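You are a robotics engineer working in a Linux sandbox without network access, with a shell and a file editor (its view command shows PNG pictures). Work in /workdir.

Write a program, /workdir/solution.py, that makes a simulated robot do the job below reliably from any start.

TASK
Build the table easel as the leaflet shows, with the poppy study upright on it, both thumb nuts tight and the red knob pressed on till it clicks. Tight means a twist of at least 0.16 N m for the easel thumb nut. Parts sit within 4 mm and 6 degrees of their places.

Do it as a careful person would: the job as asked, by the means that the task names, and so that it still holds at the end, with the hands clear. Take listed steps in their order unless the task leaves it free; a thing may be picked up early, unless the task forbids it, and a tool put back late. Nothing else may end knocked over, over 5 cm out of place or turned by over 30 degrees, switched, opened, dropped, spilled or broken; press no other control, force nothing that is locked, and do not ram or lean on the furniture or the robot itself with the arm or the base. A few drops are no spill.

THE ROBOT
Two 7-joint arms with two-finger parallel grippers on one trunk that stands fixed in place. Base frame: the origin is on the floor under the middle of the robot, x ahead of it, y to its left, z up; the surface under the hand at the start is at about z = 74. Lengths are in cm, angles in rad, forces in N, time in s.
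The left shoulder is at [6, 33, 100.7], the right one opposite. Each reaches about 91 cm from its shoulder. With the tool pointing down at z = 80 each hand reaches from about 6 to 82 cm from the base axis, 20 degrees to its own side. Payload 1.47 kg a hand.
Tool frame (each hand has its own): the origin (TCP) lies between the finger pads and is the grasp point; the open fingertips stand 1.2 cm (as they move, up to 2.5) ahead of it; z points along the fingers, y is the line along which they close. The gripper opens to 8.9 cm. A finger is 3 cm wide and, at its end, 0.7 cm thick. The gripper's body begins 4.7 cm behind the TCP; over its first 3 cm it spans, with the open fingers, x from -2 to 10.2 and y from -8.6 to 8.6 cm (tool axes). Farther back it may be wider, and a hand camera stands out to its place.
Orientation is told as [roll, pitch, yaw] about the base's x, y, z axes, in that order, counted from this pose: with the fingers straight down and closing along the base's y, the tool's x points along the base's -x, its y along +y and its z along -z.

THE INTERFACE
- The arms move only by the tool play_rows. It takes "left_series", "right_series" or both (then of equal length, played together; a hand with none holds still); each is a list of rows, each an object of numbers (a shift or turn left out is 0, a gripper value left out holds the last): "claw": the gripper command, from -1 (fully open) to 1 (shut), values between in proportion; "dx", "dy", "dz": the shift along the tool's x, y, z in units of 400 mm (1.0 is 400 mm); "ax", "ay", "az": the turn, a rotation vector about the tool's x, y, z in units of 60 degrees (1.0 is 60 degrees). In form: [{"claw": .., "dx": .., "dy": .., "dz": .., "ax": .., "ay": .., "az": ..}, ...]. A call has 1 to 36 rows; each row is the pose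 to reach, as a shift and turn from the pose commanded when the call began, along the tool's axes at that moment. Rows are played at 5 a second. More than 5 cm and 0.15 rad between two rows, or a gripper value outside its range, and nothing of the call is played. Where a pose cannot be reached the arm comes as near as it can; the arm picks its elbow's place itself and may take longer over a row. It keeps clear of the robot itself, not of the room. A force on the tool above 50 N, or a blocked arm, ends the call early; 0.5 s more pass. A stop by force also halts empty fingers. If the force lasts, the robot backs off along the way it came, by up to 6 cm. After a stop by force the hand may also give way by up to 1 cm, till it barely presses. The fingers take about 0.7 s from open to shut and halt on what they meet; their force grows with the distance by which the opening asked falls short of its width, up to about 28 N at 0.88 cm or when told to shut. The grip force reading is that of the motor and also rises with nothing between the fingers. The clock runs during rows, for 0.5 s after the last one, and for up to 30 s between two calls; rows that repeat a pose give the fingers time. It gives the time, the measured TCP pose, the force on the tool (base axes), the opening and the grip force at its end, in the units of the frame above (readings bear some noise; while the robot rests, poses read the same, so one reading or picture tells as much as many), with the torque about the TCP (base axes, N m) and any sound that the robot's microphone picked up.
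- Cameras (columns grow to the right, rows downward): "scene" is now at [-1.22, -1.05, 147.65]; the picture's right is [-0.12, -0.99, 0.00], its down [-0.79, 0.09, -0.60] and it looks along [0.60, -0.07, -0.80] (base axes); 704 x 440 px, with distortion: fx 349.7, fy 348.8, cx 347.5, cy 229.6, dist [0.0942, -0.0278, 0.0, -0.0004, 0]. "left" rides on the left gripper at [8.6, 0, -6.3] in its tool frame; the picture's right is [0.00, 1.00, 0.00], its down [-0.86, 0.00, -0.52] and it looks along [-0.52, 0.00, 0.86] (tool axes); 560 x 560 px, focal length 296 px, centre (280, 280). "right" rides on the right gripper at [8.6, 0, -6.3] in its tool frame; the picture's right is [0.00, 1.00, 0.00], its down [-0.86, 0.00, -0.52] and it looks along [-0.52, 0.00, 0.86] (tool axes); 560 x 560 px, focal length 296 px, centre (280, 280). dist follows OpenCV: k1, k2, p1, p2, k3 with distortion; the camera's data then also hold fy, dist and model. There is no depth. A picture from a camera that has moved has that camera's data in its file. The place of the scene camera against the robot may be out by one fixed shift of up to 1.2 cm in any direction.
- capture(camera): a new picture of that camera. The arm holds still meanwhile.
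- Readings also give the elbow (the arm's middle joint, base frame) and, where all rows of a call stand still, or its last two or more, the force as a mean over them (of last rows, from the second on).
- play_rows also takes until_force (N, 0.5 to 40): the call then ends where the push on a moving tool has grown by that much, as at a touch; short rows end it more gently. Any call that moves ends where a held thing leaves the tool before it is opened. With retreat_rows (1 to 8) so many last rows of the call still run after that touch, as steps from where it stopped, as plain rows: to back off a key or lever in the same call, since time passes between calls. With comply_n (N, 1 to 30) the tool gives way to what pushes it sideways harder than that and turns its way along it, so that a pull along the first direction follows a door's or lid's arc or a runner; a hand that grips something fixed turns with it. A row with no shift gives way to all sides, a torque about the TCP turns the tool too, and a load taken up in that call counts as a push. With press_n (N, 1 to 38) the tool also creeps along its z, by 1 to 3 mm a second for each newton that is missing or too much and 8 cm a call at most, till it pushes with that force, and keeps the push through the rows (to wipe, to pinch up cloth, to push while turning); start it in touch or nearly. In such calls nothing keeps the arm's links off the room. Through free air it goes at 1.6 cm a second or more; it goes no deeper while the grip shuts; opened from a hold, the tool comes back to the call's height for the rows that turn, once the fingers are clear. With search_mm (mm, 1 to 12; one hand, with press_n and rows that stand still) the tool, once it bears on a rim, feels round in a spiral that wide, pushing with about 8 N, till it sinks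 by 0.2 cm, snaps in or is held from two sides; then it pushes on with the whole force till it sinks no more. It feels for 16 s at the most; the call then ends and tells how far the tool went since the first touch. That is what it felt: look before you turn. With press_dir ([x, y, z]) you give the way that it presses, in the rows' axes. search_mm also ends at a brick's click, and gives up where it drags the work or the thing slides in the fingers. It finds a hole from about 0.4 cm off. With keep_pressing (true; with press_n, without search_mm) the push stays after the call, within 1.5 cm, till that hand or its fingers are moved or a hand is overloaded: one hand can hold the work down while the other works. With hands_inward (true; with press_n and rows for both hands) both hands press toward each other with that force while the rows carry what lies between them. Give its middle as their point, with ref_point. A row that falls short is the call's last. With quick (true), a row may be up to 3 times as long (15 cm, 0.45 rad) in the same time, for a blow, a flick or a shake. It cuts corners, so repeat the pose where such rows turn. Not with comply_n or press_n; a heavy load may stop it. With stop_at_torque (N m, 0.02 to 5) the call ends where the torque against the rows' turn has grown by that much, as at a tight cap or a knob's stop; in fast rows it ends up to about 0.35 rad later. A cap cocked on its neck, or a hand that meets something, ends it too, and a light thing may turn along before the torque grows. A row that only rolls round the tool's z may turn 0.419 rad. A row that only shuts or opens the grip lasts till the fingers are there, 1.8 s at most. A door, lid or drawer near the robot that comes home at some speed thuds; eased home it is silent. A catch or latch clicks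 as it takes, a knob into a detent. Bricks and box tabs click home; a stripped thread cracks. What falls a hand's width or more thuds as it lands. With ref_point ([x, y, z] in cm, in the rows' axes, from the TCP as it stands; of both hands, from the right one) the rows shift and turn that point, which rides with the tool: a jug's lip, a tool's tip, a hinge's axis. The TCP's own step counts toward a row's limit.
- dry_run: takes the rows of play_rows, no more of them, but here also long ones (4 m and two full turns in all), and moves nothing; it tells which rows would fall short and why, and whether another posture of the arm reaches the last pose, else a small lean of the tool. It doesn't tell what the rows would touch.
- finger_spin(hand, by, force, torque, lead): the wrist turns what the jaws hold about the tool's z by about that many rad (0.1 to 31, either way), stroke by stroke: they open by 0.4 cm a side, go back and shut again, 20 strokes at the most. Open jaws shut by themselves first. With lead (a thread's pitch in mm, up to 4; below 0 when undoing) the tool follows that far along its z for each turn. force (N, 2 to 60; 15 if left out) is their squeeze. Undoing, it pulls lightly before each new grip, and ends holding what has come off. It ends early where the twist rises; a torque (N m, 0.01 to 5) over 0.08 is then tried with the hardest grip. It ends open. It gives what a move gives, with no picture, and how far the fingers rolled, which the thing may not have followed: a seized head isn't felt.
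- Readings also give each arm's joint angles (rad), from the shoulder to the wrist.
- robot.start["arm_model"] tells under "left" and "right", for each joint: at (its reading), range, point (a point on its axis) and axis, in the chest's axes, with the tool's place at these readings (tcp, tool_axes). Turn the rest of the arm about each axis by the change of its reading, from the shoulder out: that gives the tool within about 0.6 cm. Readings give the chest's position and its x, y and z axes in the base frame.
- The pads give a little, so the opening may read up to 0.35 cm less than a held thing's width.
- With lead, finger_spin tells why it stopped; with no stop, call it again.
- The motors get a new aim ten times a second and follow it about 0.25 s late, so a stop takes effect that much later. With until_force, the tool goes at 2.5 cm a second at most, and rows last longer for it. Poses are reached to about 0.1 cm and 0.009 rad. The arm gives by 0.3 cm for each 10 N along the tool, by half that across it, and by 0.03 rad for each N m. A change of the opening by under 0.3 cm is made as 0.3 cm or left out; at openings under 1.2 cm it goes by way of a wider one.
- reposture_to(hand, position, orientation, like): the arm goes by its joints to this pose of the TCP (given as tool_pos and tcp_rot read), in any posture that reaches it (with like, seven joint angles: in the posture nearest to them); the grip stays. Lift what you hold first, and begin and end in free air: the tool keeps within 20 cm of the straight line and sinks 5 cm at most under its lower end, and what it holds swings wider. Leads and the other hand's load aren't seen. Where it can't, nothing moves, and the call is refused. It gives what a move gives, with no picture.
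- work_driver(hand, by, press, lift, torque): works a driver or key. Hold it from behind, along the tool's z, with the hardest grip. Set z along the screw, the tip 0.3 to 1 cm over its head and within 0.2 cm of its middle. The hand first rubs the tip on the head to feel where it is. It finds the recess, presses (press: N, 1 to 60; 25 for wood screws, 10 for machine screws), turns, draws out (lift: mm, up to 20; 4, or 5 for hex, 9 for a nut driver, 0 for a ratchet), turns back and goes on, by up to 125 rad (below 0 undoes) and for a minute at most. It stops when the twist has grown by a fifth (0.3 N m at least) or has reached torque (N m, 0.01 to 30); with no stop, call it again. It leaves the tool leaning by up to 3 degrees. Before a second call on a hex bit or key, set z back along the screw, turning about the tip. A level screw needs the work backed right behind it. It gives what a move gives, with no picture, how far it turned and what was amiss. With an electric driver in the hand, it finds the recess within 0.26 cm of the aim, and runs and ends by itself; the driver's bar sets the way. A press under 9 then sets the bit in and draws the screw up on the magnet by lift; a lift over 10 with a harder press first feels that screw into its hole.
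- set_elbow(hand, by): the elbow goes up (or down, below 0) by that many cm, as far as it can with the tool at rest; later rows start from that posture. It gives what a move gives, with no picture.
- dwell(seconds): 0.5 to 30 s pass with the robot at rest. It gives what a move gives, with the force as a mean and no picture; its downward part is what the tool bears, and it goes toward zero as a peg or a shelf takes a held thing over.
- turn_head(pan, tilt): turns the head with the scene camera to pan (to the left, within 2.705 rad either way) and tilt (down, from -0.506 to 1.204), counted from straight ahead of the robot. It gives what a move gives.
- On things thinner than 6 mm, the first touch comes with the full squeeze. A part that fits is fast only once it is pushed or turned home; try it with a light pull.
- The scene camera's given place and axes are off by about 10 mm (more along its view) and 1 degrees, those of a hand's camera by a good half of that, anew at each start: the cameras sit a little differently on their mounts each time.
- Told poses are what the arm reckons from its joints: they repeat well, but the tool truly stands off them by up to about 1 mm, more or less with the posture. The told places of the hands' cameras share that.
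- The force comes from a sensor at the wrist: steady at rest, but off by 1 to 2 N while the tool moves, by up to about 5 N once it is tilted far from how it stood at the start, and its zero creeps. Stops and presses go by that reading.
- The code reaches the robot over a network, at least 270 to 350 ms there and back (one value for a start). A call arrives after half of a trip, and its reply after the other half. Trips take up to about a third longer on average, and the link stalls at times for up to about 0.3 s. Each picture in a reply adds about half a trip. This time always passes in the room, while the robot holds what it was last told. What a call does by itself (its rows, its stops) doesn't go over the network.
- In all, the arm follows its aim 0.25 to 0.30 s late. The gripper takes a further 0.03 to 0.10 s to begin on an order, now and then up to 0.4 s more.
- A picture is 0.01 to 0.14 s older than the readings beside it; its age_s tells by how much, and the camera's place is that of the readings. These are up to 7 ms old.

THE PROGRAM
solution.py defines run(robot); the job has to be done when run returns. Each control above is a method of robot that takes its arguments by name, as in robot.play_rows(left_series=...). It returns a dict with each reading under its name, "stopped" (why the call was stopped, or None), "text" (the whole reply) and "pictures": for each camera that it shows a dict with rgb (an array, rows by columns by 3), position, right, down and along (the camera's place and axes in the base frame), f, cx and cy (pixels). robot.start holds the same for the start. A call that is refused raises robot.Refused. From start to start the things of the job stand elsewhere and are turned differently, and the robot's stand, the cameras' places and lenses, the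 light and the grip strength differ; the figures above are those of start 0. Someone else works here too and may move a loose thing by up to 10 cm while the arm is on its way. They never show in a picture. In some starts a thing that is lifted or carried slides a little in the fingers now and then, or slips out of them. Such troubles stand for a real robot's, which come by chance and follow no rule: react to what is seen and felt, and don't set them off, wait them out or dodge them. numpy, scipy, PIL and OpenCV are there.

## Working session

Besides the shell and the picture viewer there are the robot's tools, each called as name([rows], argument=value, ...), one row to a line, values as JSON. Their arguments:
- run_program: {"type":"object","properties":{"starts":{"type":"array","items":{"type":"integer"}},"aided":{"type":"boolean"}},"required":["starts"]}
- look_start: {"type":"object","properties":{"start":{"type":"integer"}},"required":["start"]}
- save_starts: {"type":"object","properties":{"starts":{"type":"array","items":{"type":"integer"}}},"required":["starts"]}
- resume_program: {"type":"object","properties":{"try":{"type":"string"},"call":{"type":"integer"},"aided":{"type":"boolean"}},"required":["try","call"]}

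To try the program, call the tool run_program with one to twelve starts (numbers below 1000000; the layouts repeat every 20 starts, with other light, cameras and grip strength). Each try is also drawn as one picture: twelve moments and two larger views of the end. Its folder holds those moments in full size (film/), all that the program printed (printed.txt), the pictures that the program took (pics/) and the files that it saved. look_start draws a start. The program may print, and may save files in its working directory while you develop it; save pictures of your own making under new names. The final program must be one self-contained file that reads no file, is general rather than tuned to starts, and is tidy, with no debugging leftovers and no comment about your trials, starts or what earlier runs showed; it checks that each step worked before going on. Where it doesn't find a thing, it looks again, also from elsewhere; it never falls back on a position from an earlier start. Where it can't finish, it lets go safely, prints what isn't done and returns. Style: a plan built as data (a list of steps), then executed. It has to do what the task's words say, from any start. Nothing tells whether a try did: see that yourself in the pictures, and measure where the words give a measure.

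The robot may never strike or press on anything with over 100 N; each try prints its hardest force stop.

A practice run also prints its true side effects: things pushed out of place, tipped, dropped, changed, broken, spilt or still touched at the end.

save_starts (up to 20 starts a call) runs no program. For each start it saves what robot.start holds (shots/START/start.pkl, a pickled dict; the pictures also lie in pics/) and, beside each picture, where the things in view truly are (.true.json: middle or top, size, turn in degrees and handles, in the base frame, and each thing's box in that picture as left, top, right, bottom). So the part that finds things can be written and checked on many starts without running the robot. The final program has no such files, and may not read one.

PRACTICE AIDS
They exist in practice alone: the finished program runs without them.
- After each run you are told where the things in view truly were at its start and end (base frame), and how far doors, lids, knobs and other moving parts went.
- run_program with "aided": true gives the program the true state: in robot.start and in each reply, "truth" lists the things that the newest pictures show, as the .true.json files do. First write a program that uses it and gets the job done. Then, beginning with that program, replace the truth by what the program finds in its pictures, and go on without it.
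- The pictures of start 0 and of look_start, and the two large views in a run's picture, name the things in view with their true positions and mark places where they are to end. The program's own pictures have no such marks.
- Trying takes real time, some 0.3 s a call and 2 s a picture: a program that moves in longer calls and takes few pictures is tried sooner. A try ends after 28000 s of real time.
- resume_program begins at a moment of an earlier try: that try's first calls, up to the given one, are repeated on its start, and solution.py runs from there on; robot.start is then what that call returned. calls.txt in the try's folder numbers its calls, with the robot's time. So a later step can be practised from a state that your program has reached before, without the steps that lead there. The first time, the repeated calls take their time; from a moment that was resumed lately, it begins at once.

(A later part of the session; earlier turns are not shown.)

run_program(starts=[88,89,90,91,92,93,94,95,96,97,98,99])

```text
start 88: the program ran to its end; ended at 1232 s after 556 calls; force stops 0; side effects: none; picture: runs/026_start88/film.png
truly, at the start (base frame, cm): easel base middle [59.0, -10.2, 75.4], turned -83.0 degrees; easel upright middle [44.7, 27.3, 74.8], turned -90.0 degrees; easel brace middle [51.9, 6.7, 76.4], turned -126.0 degrees; shelf pin middle [41.8, -17.4, 76.0], turned -83.0 degrees; steel washer middle [42.7, -25.0, 75.6], turned -83.0 degrees; easel upright middle [52.8, 19.6, 74.8], turned -102.0 degrees; easel brace middle [62.1, 5.8, 76.4], turned -70.0 degrees; shelf pin middle [42.2, -21.2, 76.0], turned -83.0 degrees; steel washer middle [43.1, -28.7, 75.6], turned -83.0 degrees; easel ledge middle [38.9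, 0.0, 75.1], turned 72.0 degrees; easel mast middle [50.0, 13.0, 74.5], turned -90.0 degrees; easel cross rail middle [34.1, -29.4, 74.6], turned -99.0 degrees; poppy study board middle [64.8, -40.1, 81.5], turned -111.0 degrees; top clamp middle [66.5, 25.0, 74.9], turned 84.0 degrees; small water pot middle [49.2, -45.3, 76.5], turned -28.0 degrees; brush beaker middle [50.8, -35.9, 77.1], turned 172.0 degrees
truly, at the end (base frame, cm): easel base middle [54.2, -7.3, 75.4], turned -20.0 degrees; easel upright middle [61.9, -8.1, 84.6], turned 159.0 degrees; easel brace middle [63.0, -5.3, 77.2], turned -20.0 degrees; steel washer middle [47.9, -3.0, 93.3], turned -66.0 degrees; easel upright middle [47.9, -2.9, 84.6], turned 159.0 degrees; easel brace middle [48.9, -0.2, 77.2], turned -20.0 degrees; shelf pin middle [47.9, -2.9, 80.4], turned -24.0 degrees; steel washer middle [62.0, -8.1, 93.3], turned -64.0 degrees; easel ledge middle [54.6, -6.4, 81.8], turned -20.0 degrees; easel mast middle [55.0, -5.5, 87.0], turned 160.0 degrees; easel cross rail middle [54.9, -5.5, 92.6], turned -20.0 degrees; poppy study board middle [54.3, -7.4, 88.9], turned -20.0 degrees; top clamp middle [54.8, -6.0, 96.0], turned -20.0 degrees; small water pot middle [46.0, -9.6, 77.3], turned -27.0 degrees; brush beaker middle [59.1, -14.5, 77.9], turned 176.0 degrees; easel thumb nut middle [61.9, -8.1, 94.1], turned 141.0 degrees
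done up to brush beaker t 1231.5 wall 5059

start 89: the program ran to its end; ended at 1350 s after 624 calls; force stops 0; side effects: none; picture: runs/026_start89/film.png
truly, at the start (base frame, cm): easel base middle [70.8, -2.4, 75.4], turned -15.0 degrees; easel upright middle [63.8, 30.9, 74.8], turned -91.0 degrees; easel brace middle [63.7, 10.5, 76.4], turned -94.0 degrees; shelf pin middle [48.8, -16.4, 76.0], turned -90.0 degrees; steel washer middle [48.8, -24.0, 75.6], turned -90.0 degrees; easel upright middle [63.3, 24.4, 74.8], turned -95.0 degrees; easel brace middle [72.3, 10.6, 76.4], turned -95.0 degrees; shelf pin middle [48.8, -20.2, 76.0], turned -90.0 degrees; steel washer middle [48.8, -27.8, 75.6], turned -90.0 degrees; easel ledge middle [53.8, 0.5, 75.1], turned -90.0 degrees; easel mast middle [62.8, 14.6, 74.5], turned -88.0 degrees; easel cross rail middle [47.1, 2.4, 74.6], turned -85.0 degrees; poppy study board middle [66.0, -31.9, 81.5], turned -66.0 degrees; top clamp middle [88.8, 19.6, 74.9], turned -10.0 degrees; small water pot middle [56.4, -44.6, 76.5], turned -166.0 degrees; brush beaker middle [56.0, -36.4, 77.1], turned 39.0 degrees
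truly, at the end (base frame, cm): easel base middle [53.9, -3.8, 75.4], turned -18.0 degrees; easel upright middle [61.6, -4.2, 84.6], turned 162.0 degrees; steel washer middle [61.6, -4.3, 93.3], turned -30.0 degrees; easel upright middle [47.4, 0.3, 84.6], turned 161.0 degrees; easel brace middle [48.3, 3.1, 77.2], turned -18.0 degrees; steel washer middle [47.4, 0.3, 93.3], turned -63.0 degrees; easel ledge middle [54.2, -2.9, 81.8], turned -18.0 degrees; easel mast middle [54.6, -1.9, 87.0], turned 162.0 degrees; easel cross rail middle [54.5, -1.9, 92.6], turned -18.0 degrees; poppy study board middle [53.9, -3.8, 88.9], turned -18.0 degrees; top clamp middle [54.4, -2.4, 96.0], turned -18.0 degrees; small water pot middle [45.7, -6.4, 77.3], turned -115.0 degrees; brush beaker middle [59.0, -10.8, 77.9], turned 27.0 degrees; easel thumb nut middle [47.4, 0.3, 94.1], turned -41.0 degrees; easel thumb nut middle [61.6, -4.3, 94.1], turned -53.0 degrees; mast knob middle [54.6, -1.9, 99.6], turned 65.0 degrees
done up to brush beaker t 1349.5 wall 5164

start 90: the program ran to its end; ended at 1319 s after 605 calls; force stops 0; side effects: none; picture: runs/026_start90/film.png
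truly, at the start (base frame, cm): easel base middle [63.2, -8.7, 75.4], turned -79.0 degrees; easel upright middle [46.7, 31.5, 74.8], turned -83.0 degrees; easel brace middle [53.2, 8.7, 76.4], turned -70.0 degrees; shelf pin middle [43.6, -15.3, 76.0], turned -96.0 degrees; steel washer middle [42.8, -22.8, 75.6], turned -96.0 degrees; easel upright middle [49.8, 23.9, 74.8], turned -81.0 degrees; easel brace middle [68.9, 10.4, 76.4], turned -107.0 degrees; shelf pin middle [43.2, -19.1, 76.0], turned -96.0 degrees; steel washer middle [42.4, -26.6, 75.6], turned -96.0 degrees; easel ledge middle [43.2, 2.7, 75.1], turned -94.0 degrees; easel mast middle [49.6, 17.0, 74.5], turned -83.0 degrees; easel cross rail middle [33.4, 17.4, 74.6], turned 88.0 degrees; poppy study board middle [61.4, -30.2, 81.5], turned -87.0 degrees; top clamp middle [70.5, 16.2, 74.9], turned -8.0 degrees; small water pot middle [52.8, -33.7, 76.5], turned -154.0 degrees; brush beaker middle [53.1, -44.5, 77.1], turned 32.0 degrees
truly, at the end (base frame, cm): easel base middle [59.1, -7.2, 75.4], turned -19.0 degrees; easel upright middle [52.7, -2.9, 84.6], turned 160.0 degrees; easel brace middle [53.6, -0.2, 77.2], turned -19.0 degrees; easel ledge middle [59.4, -6.3, 81.8], turned -19.0 degrees; easel mast middle [59.8, -5.3, 87.0], turned 161.0 degrees; easel cross rail middle [59.8, -5.4, 92.6], turned 161.0 degrees; poppy study board middle [59.2, -7.2, 88.9], turned -19.0 degrees; top clamp middle [59.7, -5.8, 96.0], turned -19.0 degrees; small water pot middle [50.9, -9.6, 77.3], turned -175.0 degrees; brush beaker middle [64.1, -14.2, 77.9], turned 41.0 degrees; easel thumb nut middle [52.7, -3.0, 94.1], turned -89.0 degrees; easel thumb nut middle [66.9, -7.8, 94.1], turned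 75.0 degrees; mast knob middle [59.9, -5.3, 99.6], turned -128.0 degrees; green tube middle [40.7, 45.1, 74.8], turned 8.0 degrees; yellow putty middle [52.3, 44.5, 74.8], turned -82.0 degrees; pin holder middle [43.0, -20.7, 75.0], turned -96.0 degrees
done up to brush beaker t 1318.4 wall 5037

start 91: the program ran to its end; ended at 1265 s after 569 calls; force stops 0; side effects: none; picture: runs/026_start91/film.png
truly, at the start (base frame, cm): easel base middle [56.5, -4.7, 75.4], turned 78.0 degrees; easel upright middle [47.1, 29.2, 74.8], turned -100.0 degrees; easel brace middle [47.8, 13.9, 76.4], turned -106.0 degrees; shelf pin middle [33.3, -24.3, 76.0], turned -77.0 degrees; steel washer middle [35.0, -31.7, 75.6], turned -77.0 degrees; easel upright middle [42.7, 24.3, 74.8], turned -90.0 degrees; easel brace middle [56.8, 13.7, 76.4], turned -97.0 degrees; shelf pin middle [34.1, -28.0, 76.0], turned -77.0 degrees; steel washer middle [35.9, -35.4, 75.6], turned -77.0 degrees; easel ledge middle [40.5, 2.8, 75.1], turned -94.0 degrees; easel mast middle [45.8, 19.6, 74.5], turned -94.0 degrees; easel cross rail middle [32.4, 6.2, 74.6], turned -79.0 degrees; poppy study board middle [63.8, -35.6, 81.5], turned -81.0 degrees; top clamp middle [63.5, 13.4, 74.9], turned -64.0 degrees; small water pot middle [55.9, -24.6, 76.5], turned -90.0 degrees; brush beaker middle [53.9, -34.8, 77.1], turned 147.0 degrees
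truly, at the end (base frame, cm): easel base middle [56.3, -3.6, 75.4], turned 3.0 degrees; easel upright middle [48.7, -2.0, 84.6], turned -179.0 degrees; easel brace middle [63.5, 1.7, 77.2], turned 3.0 degrees; shelf pin middle [48.7, -2.0, 80.4], turned 1.0 degrees; easel upright middle [63.7, -1.2, 84.6], turned -178.0 degrees; easel brace middle [48.6, 0.9, 77.2], turned 3.0 degrees; easel ledge middle [56.3, -2.6, 81.8], turned 3.0 degrees; easel mast middle [56.2, -1.6, 87.0], turned -177.0 degrees; easel cross rail middle [56.2, -1.7, 92.6], turned -177.0 degrees; poppy study board middle [56.3, -3.6, 88.9], turned 3.0 degrees; top clamp middle [56.2, -2.2, 96.0], turned 3.0 degrees; small water pot middle [49.5, -9.0, 77.3], turned -87.0 degrees; brush beaker middle [63.6, -8.2, 77.9], turned 138.0 degrees; easel thumb nut middle [48.7, -2.0, 94.1], turned 86.0 degrees; easel thumb nut middle [63.7, -1.3, 94.1], turned -25.0 degrees; mast knob middle [56.3, -1.6, 99.6], turned -126.0 degrees
done up to brush beaker t 1264.9 wall 4923

start 92: the program ran to its end; ended at 1617 s after 740 calls; force stops 0; side effects: none; picture: runs/026_start92/film.png
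truly, at the start (base frame, cm): easel base middle [49.6, -8.5, 75.4], turned 86.0 degrees; easel upright middle [32.7, 29.0, 74.8], turned -95.0 degrees; easel brace middle [52.1, 15.1, 76.4], turned -82.0 degrees; shelf pin middle [29.2, -17.0, 76.0], turned -87.0 degrees; steel washer middle [29.5, -24.6, 75.6], turned -87.0 degrees; easel upright middle [37.3, 22.7, 74.8], turned -91.0 degrees; easel brace middle [53.8, 8.5, 76.4], turned -121.0 degrees; shelf pin middle [29.4, -20.8, 76.0], turned -87.0 degrees; steel washer middle [29.7, -28.4, 75.6], turned -87.0 degrees; easel ledge middle [33.8, 3.6, 75.1], turned 73.0 degrees; easel mast middle [34.2, 18.1, 74.5], turned -88.0 degrees; easel cross rail middle [23.3, -1.8, 74.6], turned 92.0 degrees; poppy study board middle [41.5, -31.4, 81.5], turned -106.0 degrees; top clamp middle [59.4, 24.7, 74.9], turned 22.0 degrees; small water pot middle [25.4, -36.6, 76.5], turned -60.0 degrees; brush beaker middle [54.0, -30.6, 77.1], turned 163.0 degrees
truly, at the end (base frame, cm): easel base middle [48.8, -10.3, 75.4], turned 20.0 degrees; easel upright middle [55.2, -5.9, 84.6], turned 18.0 degrees; easel brace middle [40.2, -8.2, 77.2], turned 20.0 degrees; shelf pin middle [41.1, -11.0, 80.4], turned 22.0 degrees; easel upright middle [41.2, -11.0, 84.6], turned -161.0 degrees; easel brace middle [54.3, -3.2, 77.2], turned 20.0 degrees; shelf pin middle [55.3, -6.2, 80.4], turned 17.0 degrees; easel ledge middle [48.5, -9.4, 81.8], turned 20.0 degrees; easel mast middle [48.2, -8.4, 87.0], turned 19.0 degrees; easel cross rail middle [48.2, -8.5, 92.6], turned -161.0 degrees; poppy study board middle [48.9, -10.3, 88.9], turned 19.0 degrees; top clamp middle [48.5, -8.9, 96.1], turned 19.0 degrees;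 small water pot middle [44.0, -17.4, 77.3], turned -42.0 degrees; brush beaker middle [57.1, -12.7, 77.9], turned 179.0 degrees; easel thumb nut middle [55.2, -6.0, 94.1], turned 57.0 degrees; easel thumb nut middle [41.2, -11.0, 94.1], turned 63.0 degrees
done up to brush beaker t 1617.3 wall 5866

start 93: the program ran to its end; ended at 1340 s after 592 calls; force stops 0; side effects: none; picture: runs/026_start93/film.png
truly, at the start (base frame, cm): easel base middle [52.3, -10.3, 75.4], turned -86.0 degrees; easel upright middle [39.2, 32.3, 74.8], turned -87.0 degrees; easel brace middle [46.5, 4.7, 76.4], turned -97.0 degrees; shelf pin middle [37.4, -15.8, 76.0], turned -119.0 degrees; steel washer middle [33.7, -22.5, 75.6], turned -119.0 degrees; easel upright middle [42.0, 25.0, 74.8], turned -82.0 degrees; easel brace middle [53.0, 6.3, 76.4], turned -101.0 degrees; shelf pin middle [35.6, -19.2, 76.0], turned -119.0 degrees; steel washer middle [31.9, -25.8, 75.6], turned -119.0 degrees; easel ledge middle [37.7, 1.5, 75.1], turned -91.0 degrees; easel mast middle [47.3, 19.0, 74.5], turned -88.0 degrees; easel cross rail middle [32.1, 5.7, 74.6], turned 89.0 degrees; poppy study board middle [63.6, -34.0, 81.5], turned -96.0 degrees; top clamp middle [65.7, 26.1, 74.9], turned 101.0 degrees; small water pot middle [30.4, -8.5, 76.5], turned 80.0 degrees; brush beaker middle [35.3, -42.6, 77.1], turned -167.0 degrees
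truly, at the end (base frame, cm): easel base middle [51.6, -7.1, 75.4], turned -11.0 degrees; easel upright middle [44.7, -3.7, 84.6], turned 168.0 degrees; easel brace middle [45.2, -0.8, 77.2], turned -11.0 degrees; steel washer middle [59.3, -6.5, 93.3], turned -121.0 degrees; easel upright middle [59.3, -6.5, 84.6], turned 169.0 degrees; easel brace middle [59.9, -3.7, 77.2], turned -11.0 degrees; shelf pin middle [44.6, -3.8, 80.4], turned -11.0 degrees; steel washer middle [44.6, -3.8, 93.3], turned -125.0 degrees; easel ledge middle [51.8, -6.1, 81.8], turned -11.0 degrees; easel mast middle [52.0, -5.1, 87.0], turned 169.0 degrees; easel cross rail middle [52.0, -5.2, 92.6], turned 169.0 degrees; poppy study board middle [51.7, -7.1, 88.9], turned -11.0 degrees; top clamp middle [52.0, -5.7, 96.0], turned -11.0 degrees; small water pot middle [43.8, -10.7, 77.3], turned 25.0 degrees; brush beaker middle [57.6, -13.2, 77.9], turned -139.0 degrees; easel thumb nut middle [59.3, -6.5, 94.1], turned -90.0 degrees
done up to brush beaker t 1339.4 wall 5249

start 94: the program ran to its end; ended at 1403 s after 631 calls; force stops 0; side effects: none; picture: runs/026_start94/film.png
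truly, at the start (base frame, cm): easel base middle [70.8, -5.5, 75.4], turned 80.0 degrees; easel upright middle [56.7, 28.6, 74.8], turned -81.0 degrees; easel brace middle [63.4, 10.0, 76.4], turned -72.0 degrees; shelf pin middle [48.6, -13.8, 76.0], turned -108.0 degrees; steel washer middle [46.3, -21.1, 75.6], turned -108.0 degrees; easel upright middle [58.3, 23.6, 74.8], turned -90.0 degrees; easel brace middle [78.1, 11.1, 76.4], turned -89.0 degrees; shelf pin middle [47.5, -17.5, 76.0], turned -108.0 degrees; steel washer middle [45.2, -24.7, 75.6], turned -108.0 degrees; easel ledge middle [53.5, 4.2, 75.1], turned -97.0 degrees; easel mast middle [62.0, 18.7, 74.5], turned -84.0 degrees; easel cross rail middle [45.7, 4.3, 74.6], turned -91.0 degrees; poppy study board middle [60.9, -30.6, 81.5], turned -107.0 degrees; top clamp middle [68.1, 37.9, 74.9], turned 177.0 degrees; small water pot middle [51.7, -44.0, 76.5], turned -168.0 degrees; brush beaker middle [78.0, -32.2, 77.1], turned 12.0 degrees
truly, at the end (base frame, cm): easel base middle [54.0, 2.0, 75.4], turned 17.0 degrees; easel upright middle [60.6, 6.1, 84.6], turned -164.0 degrees; easel brace middle [59.8, 8.9, 77.2], turned 17.0 degrees; easel upright middle [46.3, 1.6, 84.6], turned -164.0 degrees; easel brace middle [45.4, 4.4, 77.2], turned 17.0 degrees; shelf pin middle [46.4, 1.4, 80.4], turned 17.0 degrees; easel ledge middle [53.7, 2.9, 81.8], turned 17.0 degrees; easel mast middle [53.5, 4.0, 87.0], turned -163.0 degrees; easel cross rail middle [53.5, 3.9, 92.6], turned -163.0 degrees; poppy study board middle [54.1, 2.1, 88.9], turned 17.0 degrees; top clamp middle [53.7, 3.5, 96.0], turned 17.0 degrees; small water pot middle [48.9, -4.9, 77.3], turned 97.0 degrees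; brush beaker middle [62.2, -0.8, 77.9], turned 44.0 degrees; easel thumb nut middle [60.6, 6.1, 94.1], turned 117.0 degrees; easel thumb nut middle [46.3, 1.6, 94.1], turned -25.0 degrees; mast knob middle [53.5, 4.1, 99.6], turned 18.0 degrees
done up to brush beaker t 1402.9 wall 5639

start 95: the program ran to its end; ended at 1355 s after 623 calls; force stops 0; side effects: none; picture: runs/026_start95/film.png
truly, at the start (base frame, cm): easel base middle [55.7, -8.6, 75.4], turned -91.0 degrees; easel upright middle [38.3, 24.9, 74.8], turned -108.0 degrees; easel brace middle [42.4, 6.6, 76.4], turned -91.0 degrees; shelf pin middle [33.8, -23.0, 76.0], turned -97.0 degrees; steel washer middle [33.0, -30.6, 75.6], turned -97.0 degrees; easel upright middle [41.8, 16.9, 74.8], turned -92.0 degrees; easel brace middle [60.0, 6.0, 76.4], turned -96.0 degrees; shelf pin middle [33.4, -26.8, 76.0], turned -97.0 degrees; steel washer middle [32.5, -34.4, 75.6], turned -97.0 degrees; easel ledge middle [40.1, -7.8, 75.1], turned -98.0 degrees; easel mast middle [51.1, 10.6, 74.5], turned -92.0 degrees; easel cross rail middle [31.0, -9.6, 74.6], turned -82.0 degrees; poppy study board middle [57.0, -33.8, 81.5], turned -63.0 degrees; top clamp middle [61.4, 27.9, 74.9], turned -31.0 degrees; small water pot middle [43.5, -30.8, 76.5], turned 131.0 degrees; brush beaker middle [35.5, -44.5, 77.1], turned 64.0 degrees
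truly, at the end (base frame, cm): easel base middle [51.9, -10.8, 75.4], turned -5.0 degrees; easel upright middle [44.6, -8.2, 84.6], turned 174.0 degrees; easel brace middle [59.8, -6.5, 77.2], turned -5.0 degrees; easel upright middle [59.6, -9.4, 84.6], turned 174.0 degrees; easel brace middle [44.9, -5.3, 77.2], turned -5.0 degrees; shelf pin middle [44.6, -8.3, 80.4], turned -8.0 degrees; easel ledge middle [52.0, -9.8, 81.8], turned -5.0 degrees; easel mast middle [52.1, -8.8, 87.0], turned 176.0 degrees; easel cross rail middle [52.1, -8.8, 92.6], turned -4.0 degrees; poppy study board middle [52.0, -10.8, 88.9], turned -5.0 degrees; top clamp middle [52.1, -9.3, 96.0], turned -4.0 degrees; small water pot middle [44.6, -15.1, 77.3], turned 125.0 degrees; brush beaker middle [58.5, -16.3, 77.9], turned 104.0 degrees; easel thumb nut middle [59.6, -9.4, 94.1], turned 175.0 degrees; easel thumb nut middle [44.6, -8.2, 94.1], turned 90.0 degrees; mast knob middle [52.2, -8.7, 99.6], turned -139.0 degrees
done up to brush beaker t 1354.5 wall 5474

start 96: the program ran to its end; ended at 1689 s after 841 calls; force stops 0; side effects: none; picture: runs/026_start96/film.png
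truly, at the start (base frame, cm): easel base middle [69.8, -8.1, 75.4], turned 91.0 degrees; easel upright middle [54.6, 25.2, 74.8], turned -106.0 degrees; easel brace middle [57.0, -0.9, 76.4], turned -91.0 degrees; shelf pin middle [48.1, -29.8, 76.0], turned -97.0 degrees; steel washer middle [47.2, -37.3, 75.6], turned -97.0 degrees; easel upright middle [46.9, 18.2, 74.8], turned -86.0 degrees; easel brace middle [66.7, 6.6, 76.4], turned -109.0 degrees; shelf pin middle [47.7, -33.5, 76.0], turned -97.0 degrees; steel washer middle [46.8, -41.1, 75.6], turned -97.0 degrees; easel ledge middle [48.3, -2.5, 75.1], turned -77.0 degrees; easel mast middle [50.8, 13.8, 74.5], turned -89.0 degrees; easel cross rail middle [38.4, 0.2, 74.6], turned -87.0 degrees; poppy study board middle [64.3, -28.9, 81.5], turned -87.0 degrees; top clamp middle [81.3, 17.1, 74.9], turned -154.0 degrees; small water pot middle [72.3, -26.2, 76.5], turned 4.0 degrees; brush beaker middle [57.1, -17.4, 77.1], turned -35.0 degrees
truly, at the end (base frame, cm): easel base middle [53.5, -3.3, 75.4], turned 20.0 degrees; easel upright middle [45.8, -3.9, 84.6], turned -162.0 degrees; easel brace middle [58.9, 3.9, 77.2], turned 20.0 degrees; shelf pin middle [45.8, -4.0, 80.4], turned 19.0 degrees; easel upright middle [59.9, 1.1, 84.6], turned -162.0 degrees; easel brace middle [44.8, -1.2, 77.2], turned 20.0 degrees; shelf pin middle [59.9, 1.1, 80.4], turned 19.0 degrees; steel washer middle [59.9, 1.1, 93.3], turned -92.0 degrees; easel ledge middle [53.2, -2.3, 81.8], turned 20.0 degrees; easel mast middle [52.9, -1.4, 87.0], turned 20.0 degrees; easel cross rail middle [52.9, -1.4, 92.6], turned -160.0 degrees; poppy study board middle [53.5, -3.2, 88.9], turned 20.0 degrees;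 top clamp middle [53.2, -1.9, 96.1], turned 20.0 degrees; small water pot middle [48.7, -10.3, 77.3], turned 47.0 degrees; brush beaker middle [61.8, -5.6, 77.9], turned 109.0 degrees; easel thumb nut middle [59.9, 1.1, 94.1], turned 26.0 degrees
done up to brush beaker t 1689.1 wall 6214

start 97: the program ran to its end; ended at 1281 s after 576 calls; force stops 0; side effects: none; picture: runs/026_start97/film.png
truly, at the start (base frame, cm): easel base middle [60.8, -3.9, 75.4], turned -16.0 degrees; easel upright middle [49.8, 33.9, 74.8], turned -78.0 degrees; easel brace middle [51.7, 11.5, 76.4], turned -110.0 degrees; shelf pin middle [35.9, -15.4, 76.0], turned -85.0 degrees; steel washer middle [36.5, -23.0, 75.6], turned -85.0 degrees; easel upright middle [55.2, 27.0, 74.8], turned -80.0 degrees; easel brace middle [71.1, 11.2, 76.4], turned -68.0 degrees; shelf pin middle [36.2, -19.2, 76.0], turned -85.0 degrees; steel washer middle [36.9, -26.8, 75.6], turned -85.0 degrees; easel ledge middle [41.5, 2.4, 75.1], turned 95.0 degrees; easel mast middle [51.1, 18.1, 74.5], turned -90.0 degrees; easel cross rail middle [34.0, -2.4, 74.6], turned -93.0 degrees; poppy study board middle [53.9, -32.4, 81.5], turned -76.0 degrees; top clamp middle [70.7, 18.5, 74.9], turned -138.0 degrees; small water pot middle [42.1, -44.7, 76.5], turned 101.0 degrees; brush beaker middle [65.1, -25.8, 77.1], turned -106.0 degrees
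truly, at the end (base frame, cm): easel base middle [59.2, -9.3, 75.4], turned -2.0 degrees; easel upright middle [51.8, -7.0, 84.6], turned 177.0 degrees; easel brace middle [66.9, -4.6, 77.2], turned -2.0 degrees; easel brace middle [51.8, -4.1, 77.2], turned -2.0 degrees; easel ledge middle [59.2, -8.3, 81.8], turned -2.0 degrees; easel mast middle [59.3, -7.3, 87.0], turned 178.0 degrees; easel cross rail middle [59.2, -7.3, 92.6], turned 178.0 degrees; poppy study board middle [59.2, -9.3, 88.9], turned -2.0 degrees; top clamp middle [59.3, -7.8, 96.0], turned -2.0 degrees; small water pot middle [52.1, -14.1, 77.3], turned 125.0 degrees; brush beaker middle [66.0, -14.6, 77.9], turned -122.0 degrees; easel thumb nut middle [51.8, -7.1, 94.1], turned 167.0 degrees; mast knob middle [59.3, -7.2, 99.6], turned 9.0 degrees; green tube middle [40.7, 45.1, 74.8], turned 8.0 degrees; yellow putty middle [52.3, 44.5, 74.8], turned -82.0 degrees; board holder middle [53.8, -32.4, 75.7], turned -76.0 degrees
done up to brush beaker t 1281.1 wall 5225

start 98: the program ran to its end; ended at 1279 s after 569 calls; force stops 0; side effects: none; picture: runs/026_start98/film.png
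truly, at the start (base frame, cm): easel base middle [60.7, -6.0, 75.4], turned -76.0 degrees; easel upright middle [50.4, 31.2, 74.8], turned -96.0 degrees; easel brace middle [52.9, 11.1, 76.4], turned -57.0 degrees; shelf pin middle [41.9, -21.8, 76.0], turned -108.0 degrees; steel washer middle [39.5, -29.1, 75.6], turned -108.0 degrees; easel upright middle [42.9, 24.8, 74.8], turned -101.0 degrees; easel brace middle [71.1, 9.5, 76.4], turned -87.0 degrees; shelf pin middle [40.7, -25.4, 76.0], turned -108.0 degrees; steel washer middle [38.3, -32.7, 75.6], turned -108.0 degrees; easel ledge middle [42.1, -3.3, 75.1], turned -97.0 degrees; easel mast middle [50.2, 15.4, 74.5], turned -90.0 degrees; easel cross rail middle [34.5, 9.3, 74.6], turned -89.0 degrees; poppy study board middle [59.9, -28.2, 81.5], turned -67.0 degrees; top clamp middle [58.8, 39.4, 74.9], turned 5.0 degrees; small water pot middle [59.5, -44.1, 76.5], turned 48.0 degrees; brush beaker middle [46.1, -44.2, 77.1], turned -104.0 degrees
truly, at the end (base frame, cm): easel base middle [59.4, -9.3, 75.4], turned 0.0 degrees; easel upright middle [52.0, -7.2, 84.6], turned 179.0 degrees; easel brace middle [67.0, -4.4, 77.2], turned 0.0 degrees; shelf pin middle [66.9, -7.3, 80.4], turned -1.0 degrees; easel upright middle [66.9, -7.3, 84.6], turned 179.0 degrees; easel brace middle [52.0, -4.3, 77.2], turned 0.0 degrees; shelf pin middle [52.0, -7.2, 80.4], turned -2.0 degrees; easel ledge middle [59.4, -8.3, 81.8], turned 0.0 degrees; easel mast middle [59.5, -7.2, 87.0], turned 180.0 degrees; easel cross rail middle [59.5, -7.3, 92.6], turned 0.0 degrees; poppy study board middle [59.5, -9.2, 88.9], turned 0.0 degrees; top clamp middle [59.6, -7.8, 96.1], turned 0.0 degrees; small water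 pot middle [52.4, -14.2, 77.3], turned -155.0 degrees; brush beaker middle [66.4, -14.4, 77.9], turned 79.0 degrees; easel thumb nut middle [66.9, -7.3, 94.1], turned 26.0 degrees; easel thumb nut middle [52.0, -7.2, 94.1], turned 113.0 degrees
done up to brush beaker t 1278.6 wall 5156

start 99: the program ran to its end; ended at 1309 s after 574 calls; force stops 0; side effects: none; picture: runs/026_start99/film.png
truly, at the start (base frame, cm): easel base middle [55.5, -13.4, 75.4], turned -107.0 degrees; easel upright middle [43.2, 27.1, 74.8], turned -122.0 degrees; easel brace middle [47.0, 3.4, 76.4], turned -103.0 degrees; shelf pin middle [37.0, -22.7, 76.0], turned -88.0 degrees; steel washer middle [37.3, -30.3, 75.6], turned -88.0 degrees; easel upright middle [41.7, 17.4, 74.8], turned -86.0 degrees; easel brace middle [53.4, 5.2, 76.4], turned -105.0 degrees; shelf pin middle [37.2, -26.5, 76.0], turned -88.0 degrees; steel washer middle [37.4, -34.1, 75.6], turned -88.0 degrees; easel ledge middle [39.0, -3.2, 75.1], turned -95.0 degrees; easel mast middle [47.5, 11.3, 74.5], turned -95.0 degrees; easel cross rail middle [29.9, -7.7, 74.6], turned -107.0 degrees; poppy study board middle [59.7, -37.4, 81.5], turned -115.0 degrees; top clamp middle [67.4, 20.2, 74.9], turned 45.0 degrees; small water pot middle [33.0, -41.9, 76.5], turned -23.0 degrees; brush beaker middle [38.2, -55.1, 77.1], turned -63.0 degrees
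truly, at the end (base frame, cm): easel base middle [56.9, -10.3, 75.4], turned 15.0 degrees; easel upright middle [49.1, -10.3, 84.6], turned -166.0 degrees; easel brace middle [62.9, -3.6, 77.2], turned 15.0 degrees; shelf pin middle [49.1, -10.4, 80.4], turned 13.0 degrees; easel upright middle [63.6, -6.5, 84.6], turned -165.0 degrees; easel brace middle [48.4, -7.5, 77.2], turned 15.0 degrees; easel ledge middle [56.6, -9.3, 81.8], turned 15.0 degrees; easel mast middle [56.3, -8.3, 87.0], turned -165.0 degrees; easel cross rail middle [56.3, -8.4, 92.6], turned 15.0 degrees; poppy study board middle [56.8, -10.2, 88.9], turned 15.0 degrees; top clamp middle [56.4, -8.8, 96.0], turned 15.0 degrees; small water pot middle [51.4, -16.9, 77.3], turned -9.0 degrees; brush beaker middle [64.9, -13.4, 77.9], turned -41.0 degrees; easel thumb nut middle [63.6, -6.5, 94.1], turned -98.0 degrees; easel thumb nut middle [49.1, -10.3, 94.1], turned -28.0 degrees; mast knob middle [56.3, -8.3, 99.6], turned -125.0 degrees
done up to brush beaker t 1308.5 wall 5185
```

```bash
cd /workdir; ./sl.sh 026_start{88,89,90,91,92,93,94,95,96,97,98,99}; ls runs/026_start88 runs/026_start88/film; for n in 88 89 90 91 92 93 94 95 96 97 98 99; do echo -n "$n: "; grep -E "SPIN|CLICK|refused" runs/026_start$n/dbg.txt | cut -c13-100 | tr '\n' '|' | cut -c1-700; echo; done
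```

```text
== 026_start88
  41   99.6 found again: base [54.725 -9.47  73.958] [ 0.001 -0.     1.   ] True
== 026_start89
  20   39.3 clearing ledge
  38   90.5 clearing rail
== 026_start90
  41  100.5 found again: base [59.664 -9.609 73.933] [ 0.003 -0.     1.   ] True
  45  110.1 missed
 251  454.9 TROUBLE the ledge slipped out of the fingers
 266  479.4 found again: ledge [43.643  3.276 73.975] [0. 0. 1.] True
== 026_start91
  18   42.2 clearing ledge
  59  134.8 found again: base [55.034 -2.104 74.06 ] [-0.001 -0.002  1.   ] True
== 026_start92
  40   99.3 found again: base [ 48.518 -12.182  74.017] [ 0.001 -0.003  1.   ] True
 117  237.8 TROUBLE the right arm was stopped or went astray
 139  286.4 TROUBLE the brace slipped out of the fingers
 152  305.9 found again: brace [ 51.447 -33.245  75.467] [0.628 0.774 0.081] False
 162  328.9 found again: brace [ 51.43  -33.286  75.67 ] [0.591 0.804 0.07 ] False
 169  348.7 missed
 216  442.4 TROUBLE the brace could not be taken up
 223  453.5 missed
== 026_start93
  18   42.0 clearing ledge
  34   94.5 clearing brace
 250  449.9 missed
== 026_start94
  18   40.1 clearing ledge
  37   93.7 clearing rail
  55  127.2 clearing brace
 307  554.4 found again: mast [49.962 17.414 74.517] [ 0.    -1.    -0.001] True
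== 026_start95
  18   40.8 clearing ledge
  58  133.4 found again: base [ 52.951 -12.329  73.984] [0.001 0.    1.   ] True
 430  754.1 missed
== 026_start96
  18   39.5 clearing ledge
  37   91.4 clearing brace
  55  121.3 clearing beaker
  97  199.7 TROUBLE the base slipped out of the fingers
 110  219.3 found again: base [62.512 -7.619 74.02 ] [ 0.005 -0.001  1.   ] True
 110  219.3 review: pin is doubtful
 121  240.3 TROUBLE the base slipped out of the fingers
 132  255.4 found again: base [57.392 -6.445 73.99 ] [ 0.    -0.001  1.   ] True
 214  398.4 TROUBLE the upright slipped out of the fingers
 228  421.1 found again: upright [50.172 29.007 74.785] [-1.     0.001  0.001] True
 750 1540.3 TROUBLE the beaker slipped out of the fingers
 765 1561.7 found again: beaker [66.425 28.95  75.717] [ 0.    -1.    -0.001] True
 799 1621.0 found again: beaker [52.834 27.091 80.204] [-0.  0. -1.] True
 807 1634.9 hand over beaker
== 026_start97
 115  226.2 missed
 266  492.7 found again: mast [38.899 18.177 74.484] [-0. -1.  0.] True
== 026_start98
 478 1126.2 missed
== 026_start99
  39  100.2 found again: base [ 58.203 -11.482  73.987] [-0.001  0.     1.   ] True
 282  509.5 missed
runs/026_start88:
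calls.txt
dbg.txt
film
film.png
log.pkl
pics
printed.txt
show.pkl
solution.py
state_base.pkl
state_brush_beaker.pkl
state_cross_rail.pkl
state_ledge.pkl
state_left_brace.pkl
state_left_pin.pkl
state_left_thumb_nut.pkl
state_left_upright.pkl
state_left_washer.pkl
state_mast.pkl
state_poppy_study.pkl
state_red_knob.pkl
state_right_brace.pkl
state_right_pin.pkl
state_right_thumb_nut.pkl
state_right_upright.pkl
state_right_washer.pkl
state_stock.pkl
state_top_clamp.pkl
state_water_pot.pkl

runs/026_start88/film:
00_0s.png
01_62s.png
02_87s.png
03_131s.png
04_187s.png
05_260s.png
06_328s.png
07_452s.png
08_625s.png
09_985s.png
10_1094s.png
11_1232s.png
88: SPIN [62.02 -8.23 96.44] 20.769 7 None|SPIN [61.87 -8.17 96.24] 17.191 8 None|SPIN [47.93 -2.96 96.92] 17.453 7 None|SPIN [48.   -2.9  96.65] 15.708 6 None|SPIN [47.97 -2.92 96.59] 6.318 5 None|CLICK [ 54.88  -5.24 101.72] [-0.600 -0.300 19.000] None|CLICK [ 54.95  -5.21 100.83] [-0.500 -0.500 25.900] snap|

89: refused reposture_to it found no way there; nothing moved|refused reposture_to it found no way there; nothing moved|refused reposture_to it found no way there; nothing moved|SPIN [61.36 -4.31 96.64] 18.675 7 None|SPIN [61.39 -4.2  96.43] 18.675 7 None|SPIN [61.43 -4.31 96.46] 0.349 2 None|SPIN [47.46 -0.05 96.77] 19.722 7 None|SPIN [47.64  0.1  96.37] 17.733 8 None|CLICK [ 54.62  -1.84 101.64] [-1.900 -0.300 16.000] snap|refused reposture_to it found no way there; nothing moved|

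90: SPIN [66.78 -7.67 96.64] 20.246 7 None|SPIN [66.82 -7.72 96.56] 17.855 8 None|SPIN [52.73 -2.99 96.53] 20.769 7 None|SPIN [52.6  -2.98 96.25] 16.877 8 None|CLICK [ 59.91  -5.27 101.69] [-1.300 0.800 17.600] None|CLICK [ 59.95  -5.18 100.96] [-1.200 0.900 26.000] snap|

91: refused reposture_to it found no way there; nothing moved|SPIN [63.62 -1.28 96.6 ] 19.373 7 None|SPIN [63.71 -1.23 96.39] 18.239 8 None|SPIN [48.69 -2.14 96.51] 19.722 7 None|SPIN [48.66 -2.07 96.16] 18.221 8 None|CLICK [ 56.23  -1.72 101.6 ] [-1.800 0.000 18.200] snap|

92: refused reposture_to it found no way there; nothing moved|refused reposture_to it found no way there; nothing moved|refused reposture_to it found no way there; nothing moved|SPIN [55.24 -5.81 96.61] 20.769 7 None|SPIN [55.28 -5.97 96.41] 17.593 8 None|SPIN [ 41.26 -11.19  96.9 ] 17.802 7 None|SPIN [ 41.3  -10.95  96.65] 18.850 7 None|SPIN [ 41.29 -10.97  96.63] 0.960 2 None|CLICK [ 48.34  -8.64 101.8 ] [-0.500 0.700 16.100] snap|

93: refused reposture_to it found no way there; nothing moved|SPIN [59.36 -6.49 97.16] 19.897 7 None|SPIN [59.28 -6.51 96.88] 18.850 7 None|SPIN [59.21 -6.59 96.81] 3.194 4 None|SPIN [44.69 -3.9  96.59] 18.326 7 None|SPIN [44.67 -3.9  96.32] 18.850 7 None|SPIN [44.66 -3.89 96.36] 0.367 2 None|CLICK [ 52.12  -5.06 101.67] [-1.900 0.700 20.100] snap|

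94: refused reposture_to it found no way there; nothing moved|refused reposture_to it found no way there; nothing moved|SPIN [60.6   6.07 96.41] 18.326 7 None|SPIN [60.43  6.24 96.25] 15.533 6 None|SPIN [60.49  6.14 96.26] 3.578 4 None|SPIN [46.5   1.4  96.59] 18.850 7 None|refused finger_spin the controller broke the call off; the robot may have moved|SPIN [46.49  1.4  96.27] 3.211 4 None|CLICK [ 53.54   4.03 101.67] [0.500 -1.800 0.100] snap|

95: refused reposture_to it found no way there; nothing moved|refused reposture_to it found no way there; nothing moved|refused reposture_to it found no way there; nothing moved|refused reposture_to it found no way there; nothing moved|SPIN [59.61 -9.35 96.49] 19.199 7 None|SPIN [59.56 -9.3  96.04] 18.239 8 None|SPIN [44.54 -8.18 96.6 ] 20.071 7 None|refused finger_spin the controller broke the call off; the robot may have moved|SPIN [44.6  -8.17 96.36] 2.112 3 None|CLICK [ 52.14  -8.44 101.6 ] [-2.100 -1.200 16.900] snap|

96: SPIN [59.96  1.2  96.68] 19.548 7 None|SPIN [59.84  1.32 96.34] 15.708 6 None|SPIN [59.92  1.31 96.32] 2.601 3 None|SPIN [45.93 -4.13 96.62] 16.930 6 None|SPIN [45.96 -3.97 96.41] 18.850 7 None|SPIN [45.92 -3.91 96.37] 2.164 3 None|refused reposture_to it found no way there; nothing moved|refused reposture_to it found no way there; nothing moved|refused reposture_to it found no way there; nothing moved|CLICK [ 52.98  -1.25 101.66] [-1.200 -1.700 18.400] snap|refused reposture_to it found no way there; nothing moved|refused reposture_to it found no way there; nothing moved|refused reposture_to it found no way there; nothing moved|

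97: refused reposture_to it found no way there; nothing moved|refused reposture_to it found no way there; nothing moved|refused reposture_to it found no way there; nothing moved|SPIN [66.8  -7.65 96.57] 19.373 7 None|SPIN [66.84 -7.81 96.36] 18.221 8 None|SPIN [51.77 -7.02 96.65] 19.024 7 None|refused finger_spin the controller broke the call off; the robot may have moved|SPIN [51.83 -7.08 96.35] 0.017 2 None|CLICK [ 59.35  -7.1  101.65] [-1.900 0.100 16.800] snap|

98: SPIN [67.02 -7.22 96.55] 19.373 7 None|SPIN [67.   -7.12 96.32] 18.256 8 None|SPIN [52.14 -7.   96.66] 17.279 7 None|SPIN [52.18 -7.12 96.52] 19.024 7 None|SPIN [52.15 -7.14 96.5 ] 1.449 3 None|CLICK [ 59.62  -7.21 101.64] [-1.900 -0.600 17.600] snap|refused reposture_to it found no way there; nothing moved|

99: refused reposture_to it found no way there; nothing moved|refused reposture_to it found no way there; nothing moved|refused reposture_to it found no way there; nothing moved|refused reposture_to it found no way there; nothing moved|refused reposture_to it found no way there; nothing moved|SPIN [63.37 -6.51 96.67] 19.024 7 None|SPIN [63.68 -6.84 96.52] 15.882 6 None|SPIN [63.72 -6.82 96.49] 2.304 3 None|SPIN [ 49.1  -10.18  96.55] 19.548 7 None|SPIN [ 49.22 -10.24  96.24] 18.361 8 None|CLICK [ 56.42  -8.13 101.77] [-3.700 -1.500 19.400] None|CLICK [ 56.52  -8.07 100.84] [-4.000 -1.500 25.800] snap|
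```

View /workdir/runs/026_start88/film.png

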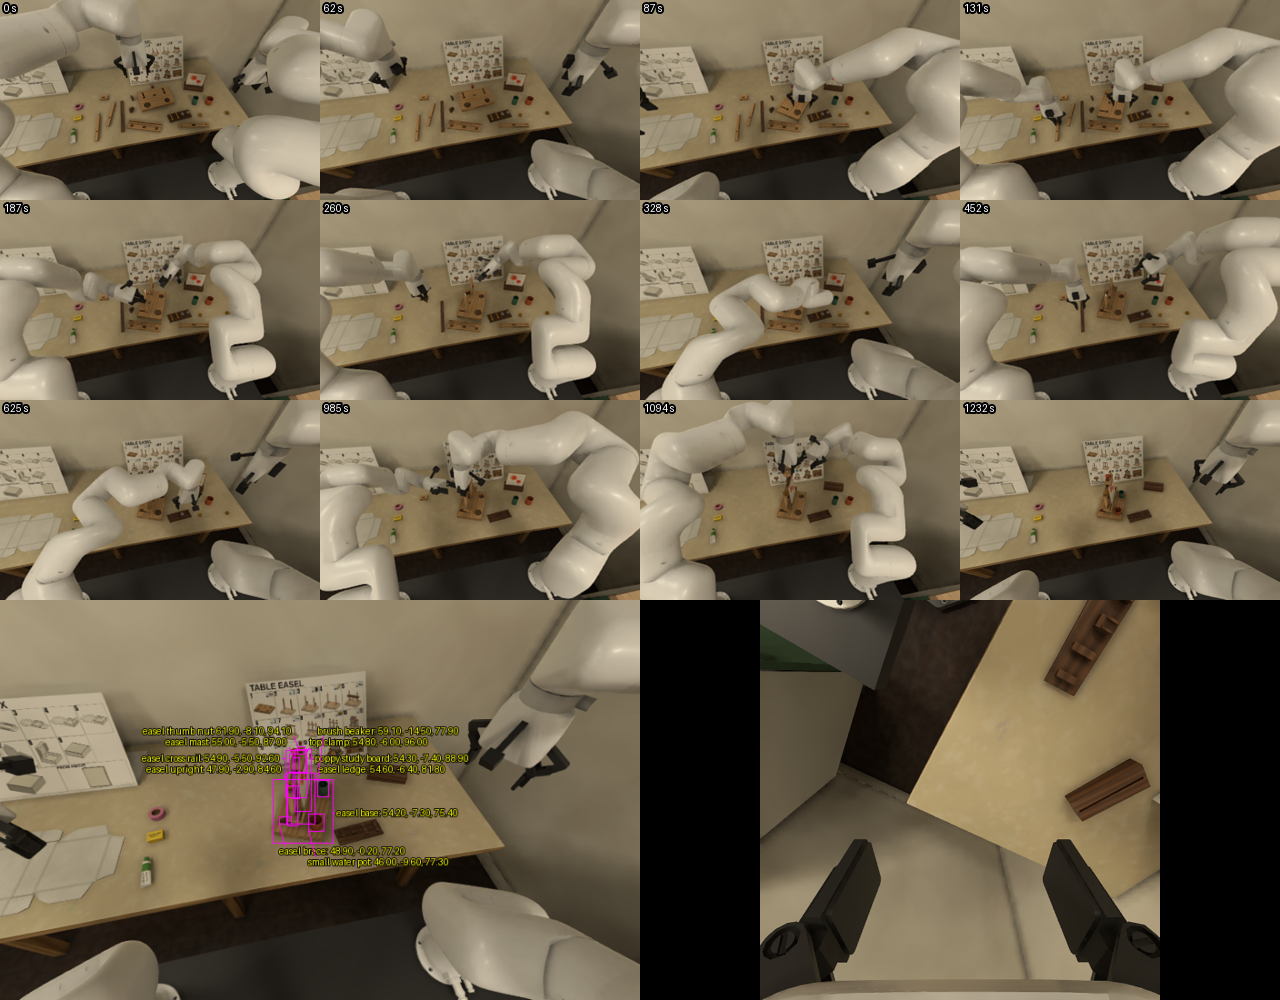

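```bash
cd /workdir; cat > endview.py <<'E'
"""zoomed last film frame of each run round the easel, from the true base position"""
from dev import *
ims=[];lab=[]
for r in sys.argv[1:]:
    f=sorted(glob.glob(f'runs/{r}/film/*.png'))[-1]; im=cv2.imread(f)
    # the red knob and pot are the reddest things near the middle of the picture
    h,w=im.shape[:2]; c=im[int(h*.27):int(h*.68),int(w*.33):int(w*.66)]
    ims.append(cv2.resize((255*(c/255.)**.75).astype(np.uint8),None,fx=2.1*704/w,fy=2.1*704/w,interpolation=cv2.INTER_CUBIC)); lab.append(r)
tile(ims,'v/s.png',2000,lab)
E
python3 endview.py 026_start{88,89,90,91,92,93,94,95,96,97,98,99}; for n in 88 92 93 96 98; do grep "seated" runs/026_start$n/dbg.txt | tail -8 | cut -c1-150; echo; done
```

```text
 379  651.9 seated left washer [ 0.059 -0.011 -0.044  0.001  0.007  0.   ] share 0.973 True True
 407  837.0 seated right thumb nut [ 0.011  0.012 -0.014 -0.004  0.005  0.   ] share 0.984 True True
 433 1032.8 seated left thumb nut [ 0.008 -0.009 -0.015 -0.002  0.002  0.   ] share 0.908 True True
 456 1069.1 seated poppy study [ 0.    -0.025 -0.062 -0.018 -0.008  0.01 ] share 0.885 True True
 481 1112.5 seated top clamp [ 0.009 -0.046 -0.087 -0.053 -0.004  0.004] share 0.931 True True
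 508 1159.4 seated red knob [0.018 0.013 0.111 0.001 0.003 0.   ] share 0.916 True True
 532 1194.4 seated water pot [-0.004  0.005  0.01  -0.009 -0.     0.   ] share 0.979 True True
 554 1225.1 seated brush beaker [ 0.009 -0.003  0.035  0.004  0.007  0.   ] share 0.958 True True

 554 1032.6 seated left washer [ 0.042 -0.019 -0.015  0.005  0.001 -0.   ] share 0.833 True True
 583 1215.6 seated right thumb nut [-0.001 -0.003 -0.044  0.003  0.004  0.   ] share 0.936 True True
 608 1401.6 seated left thumb nut [ 0.03  -0.039 -0.047  0.001  0.004  0.   ] share 0.919 True True
 633 1444.1 seated poppy study [ 0.011 -0.03  -0.022 -0.019  0.002 -0.006] share 0.924 True True
 660 1488.0 seated top clamp [ 0.038 -0.038 -0.062 -0.041 -0.003 -0.009] share 0.895 True True
 685 1527.9 seated red knob [ 0.024 -0.009  0.039 -0.008  0.004  0.   ] share 0.921 True True
 711 1571.9 seated water pot [ 0.011 -0.002  0.007  0.001  0.004 -0.   ] share 0.986 True True
 735 1604.7 seated brush beaker [ 0.004  0.015  0.021  0.     0.006 -0.   ] share 0.956 True True

 415  747.1 seated left washer [ 0.027  0.008 -0.02  -0.     0.001 -0.   ] share 0.898 True True
 442  947.4 seated right thumb nut [ 0.014  0.    -0.031  0.002  0.011  0.   ] share 0.955 True True
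 469 1135.5 seated left thumb nut [ 0.033 -0.029 -0.009  0.004  0.008  0.   ] share 0.932 True True
 492 1174.0 seated poppy study [ 0.074 -0.076 -0.081 -0.017 -0.005  0.008] share 0.949 True True
 518 1215.5 seated top clamp [ 0.013 -0.078 -0.054 -0.039  0.016  0.007] share 0.869 True True
 544 1260.2 seated red knob [0.037 0.016 0.017 0.008 0.008 0.   ] share 0.926 True True
 568 1297.7 seated water pot [-0.001 -0.004 -0.018  0.005 -0.002  0.   ] share 0.987 True True
 590 1331.6 seated brush beaker [ 0.002  0.01   0.031 -0.005  0.001 -0.   ] share 0.983 True True

 551  947.5 seated left washer [ 0.032 -0.023 -0.025 -0.004 -0.003 -0.   ] share 0.925 True True
 578 1130.1 seated right thumb nut [ 0.018 -0.008 -0.002  0.012 -0.001 -0.   ] share 0.926 True True
 608 1318.9 seated left thumb nut [-0.    -0.003  0.008  0.005  0.006 -0.   ] share 0.919 True True
 635 1359.1 seated poppy study [ 0.004 -0.065 -0.018 -0.021  0.001 -0.001] share 0.861 True True
 669 1409.9 seated top clamp [-0.015 -0.061 -0.083 -0.065 -0.011  0.001] share 0.921 True True
 710 1472.3 seated red knob [ 0.068  0.024  0.045 -0.001  0.015  0.   ] share 0.931 True True
 736 1514.6 seated water pot [ 0.017 -0.002  0.008  0.004  0.005  0.   ] share 0.995 True True
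 839 1682.4 seated brush beaker [ 0.019  0.004  0.093 -0.009  0.004  0.   ] share 0.909 True True

 367  656.4 seated left washer [ 0.03  -0.014 -0.048 -0.002 -0.001 -0.   ] share 0.976 True True
 391  829.9 seated right thumb nut [-0.001 -0.01  -0.02   0.003  0.001  0.   ] share 0.917 True True
 422 1031.1 seated left thumb nut [ 0.051 -0.033  0.014  0.005  0.01  -0.   ] share 0.925 True True
 446 1071.6 seated poppy study [ 0.017 -0.063  0.005 -0.019  0.     0.002] share 0.876 True True
 471 1112.6 seated top clamp [ 0.033 -0.024 -0.097 -0.044 -0.005 -0.002] share 0.789 True True
 510 1181.3 seated red knob [ 0.029  0.012  0.047 -0.003  0.009  0.   ] share 0.919 True True
 538 1221.6 seated water pot [ 0.009 -0.015 -0.021  0.008 -0.002 -0.   ] share 0.978 True True
 566 1270.0 seated brush beaker [ 0.005 -0.01   0.027  0.012  0.006  0.   ] share 0.916 True True
```

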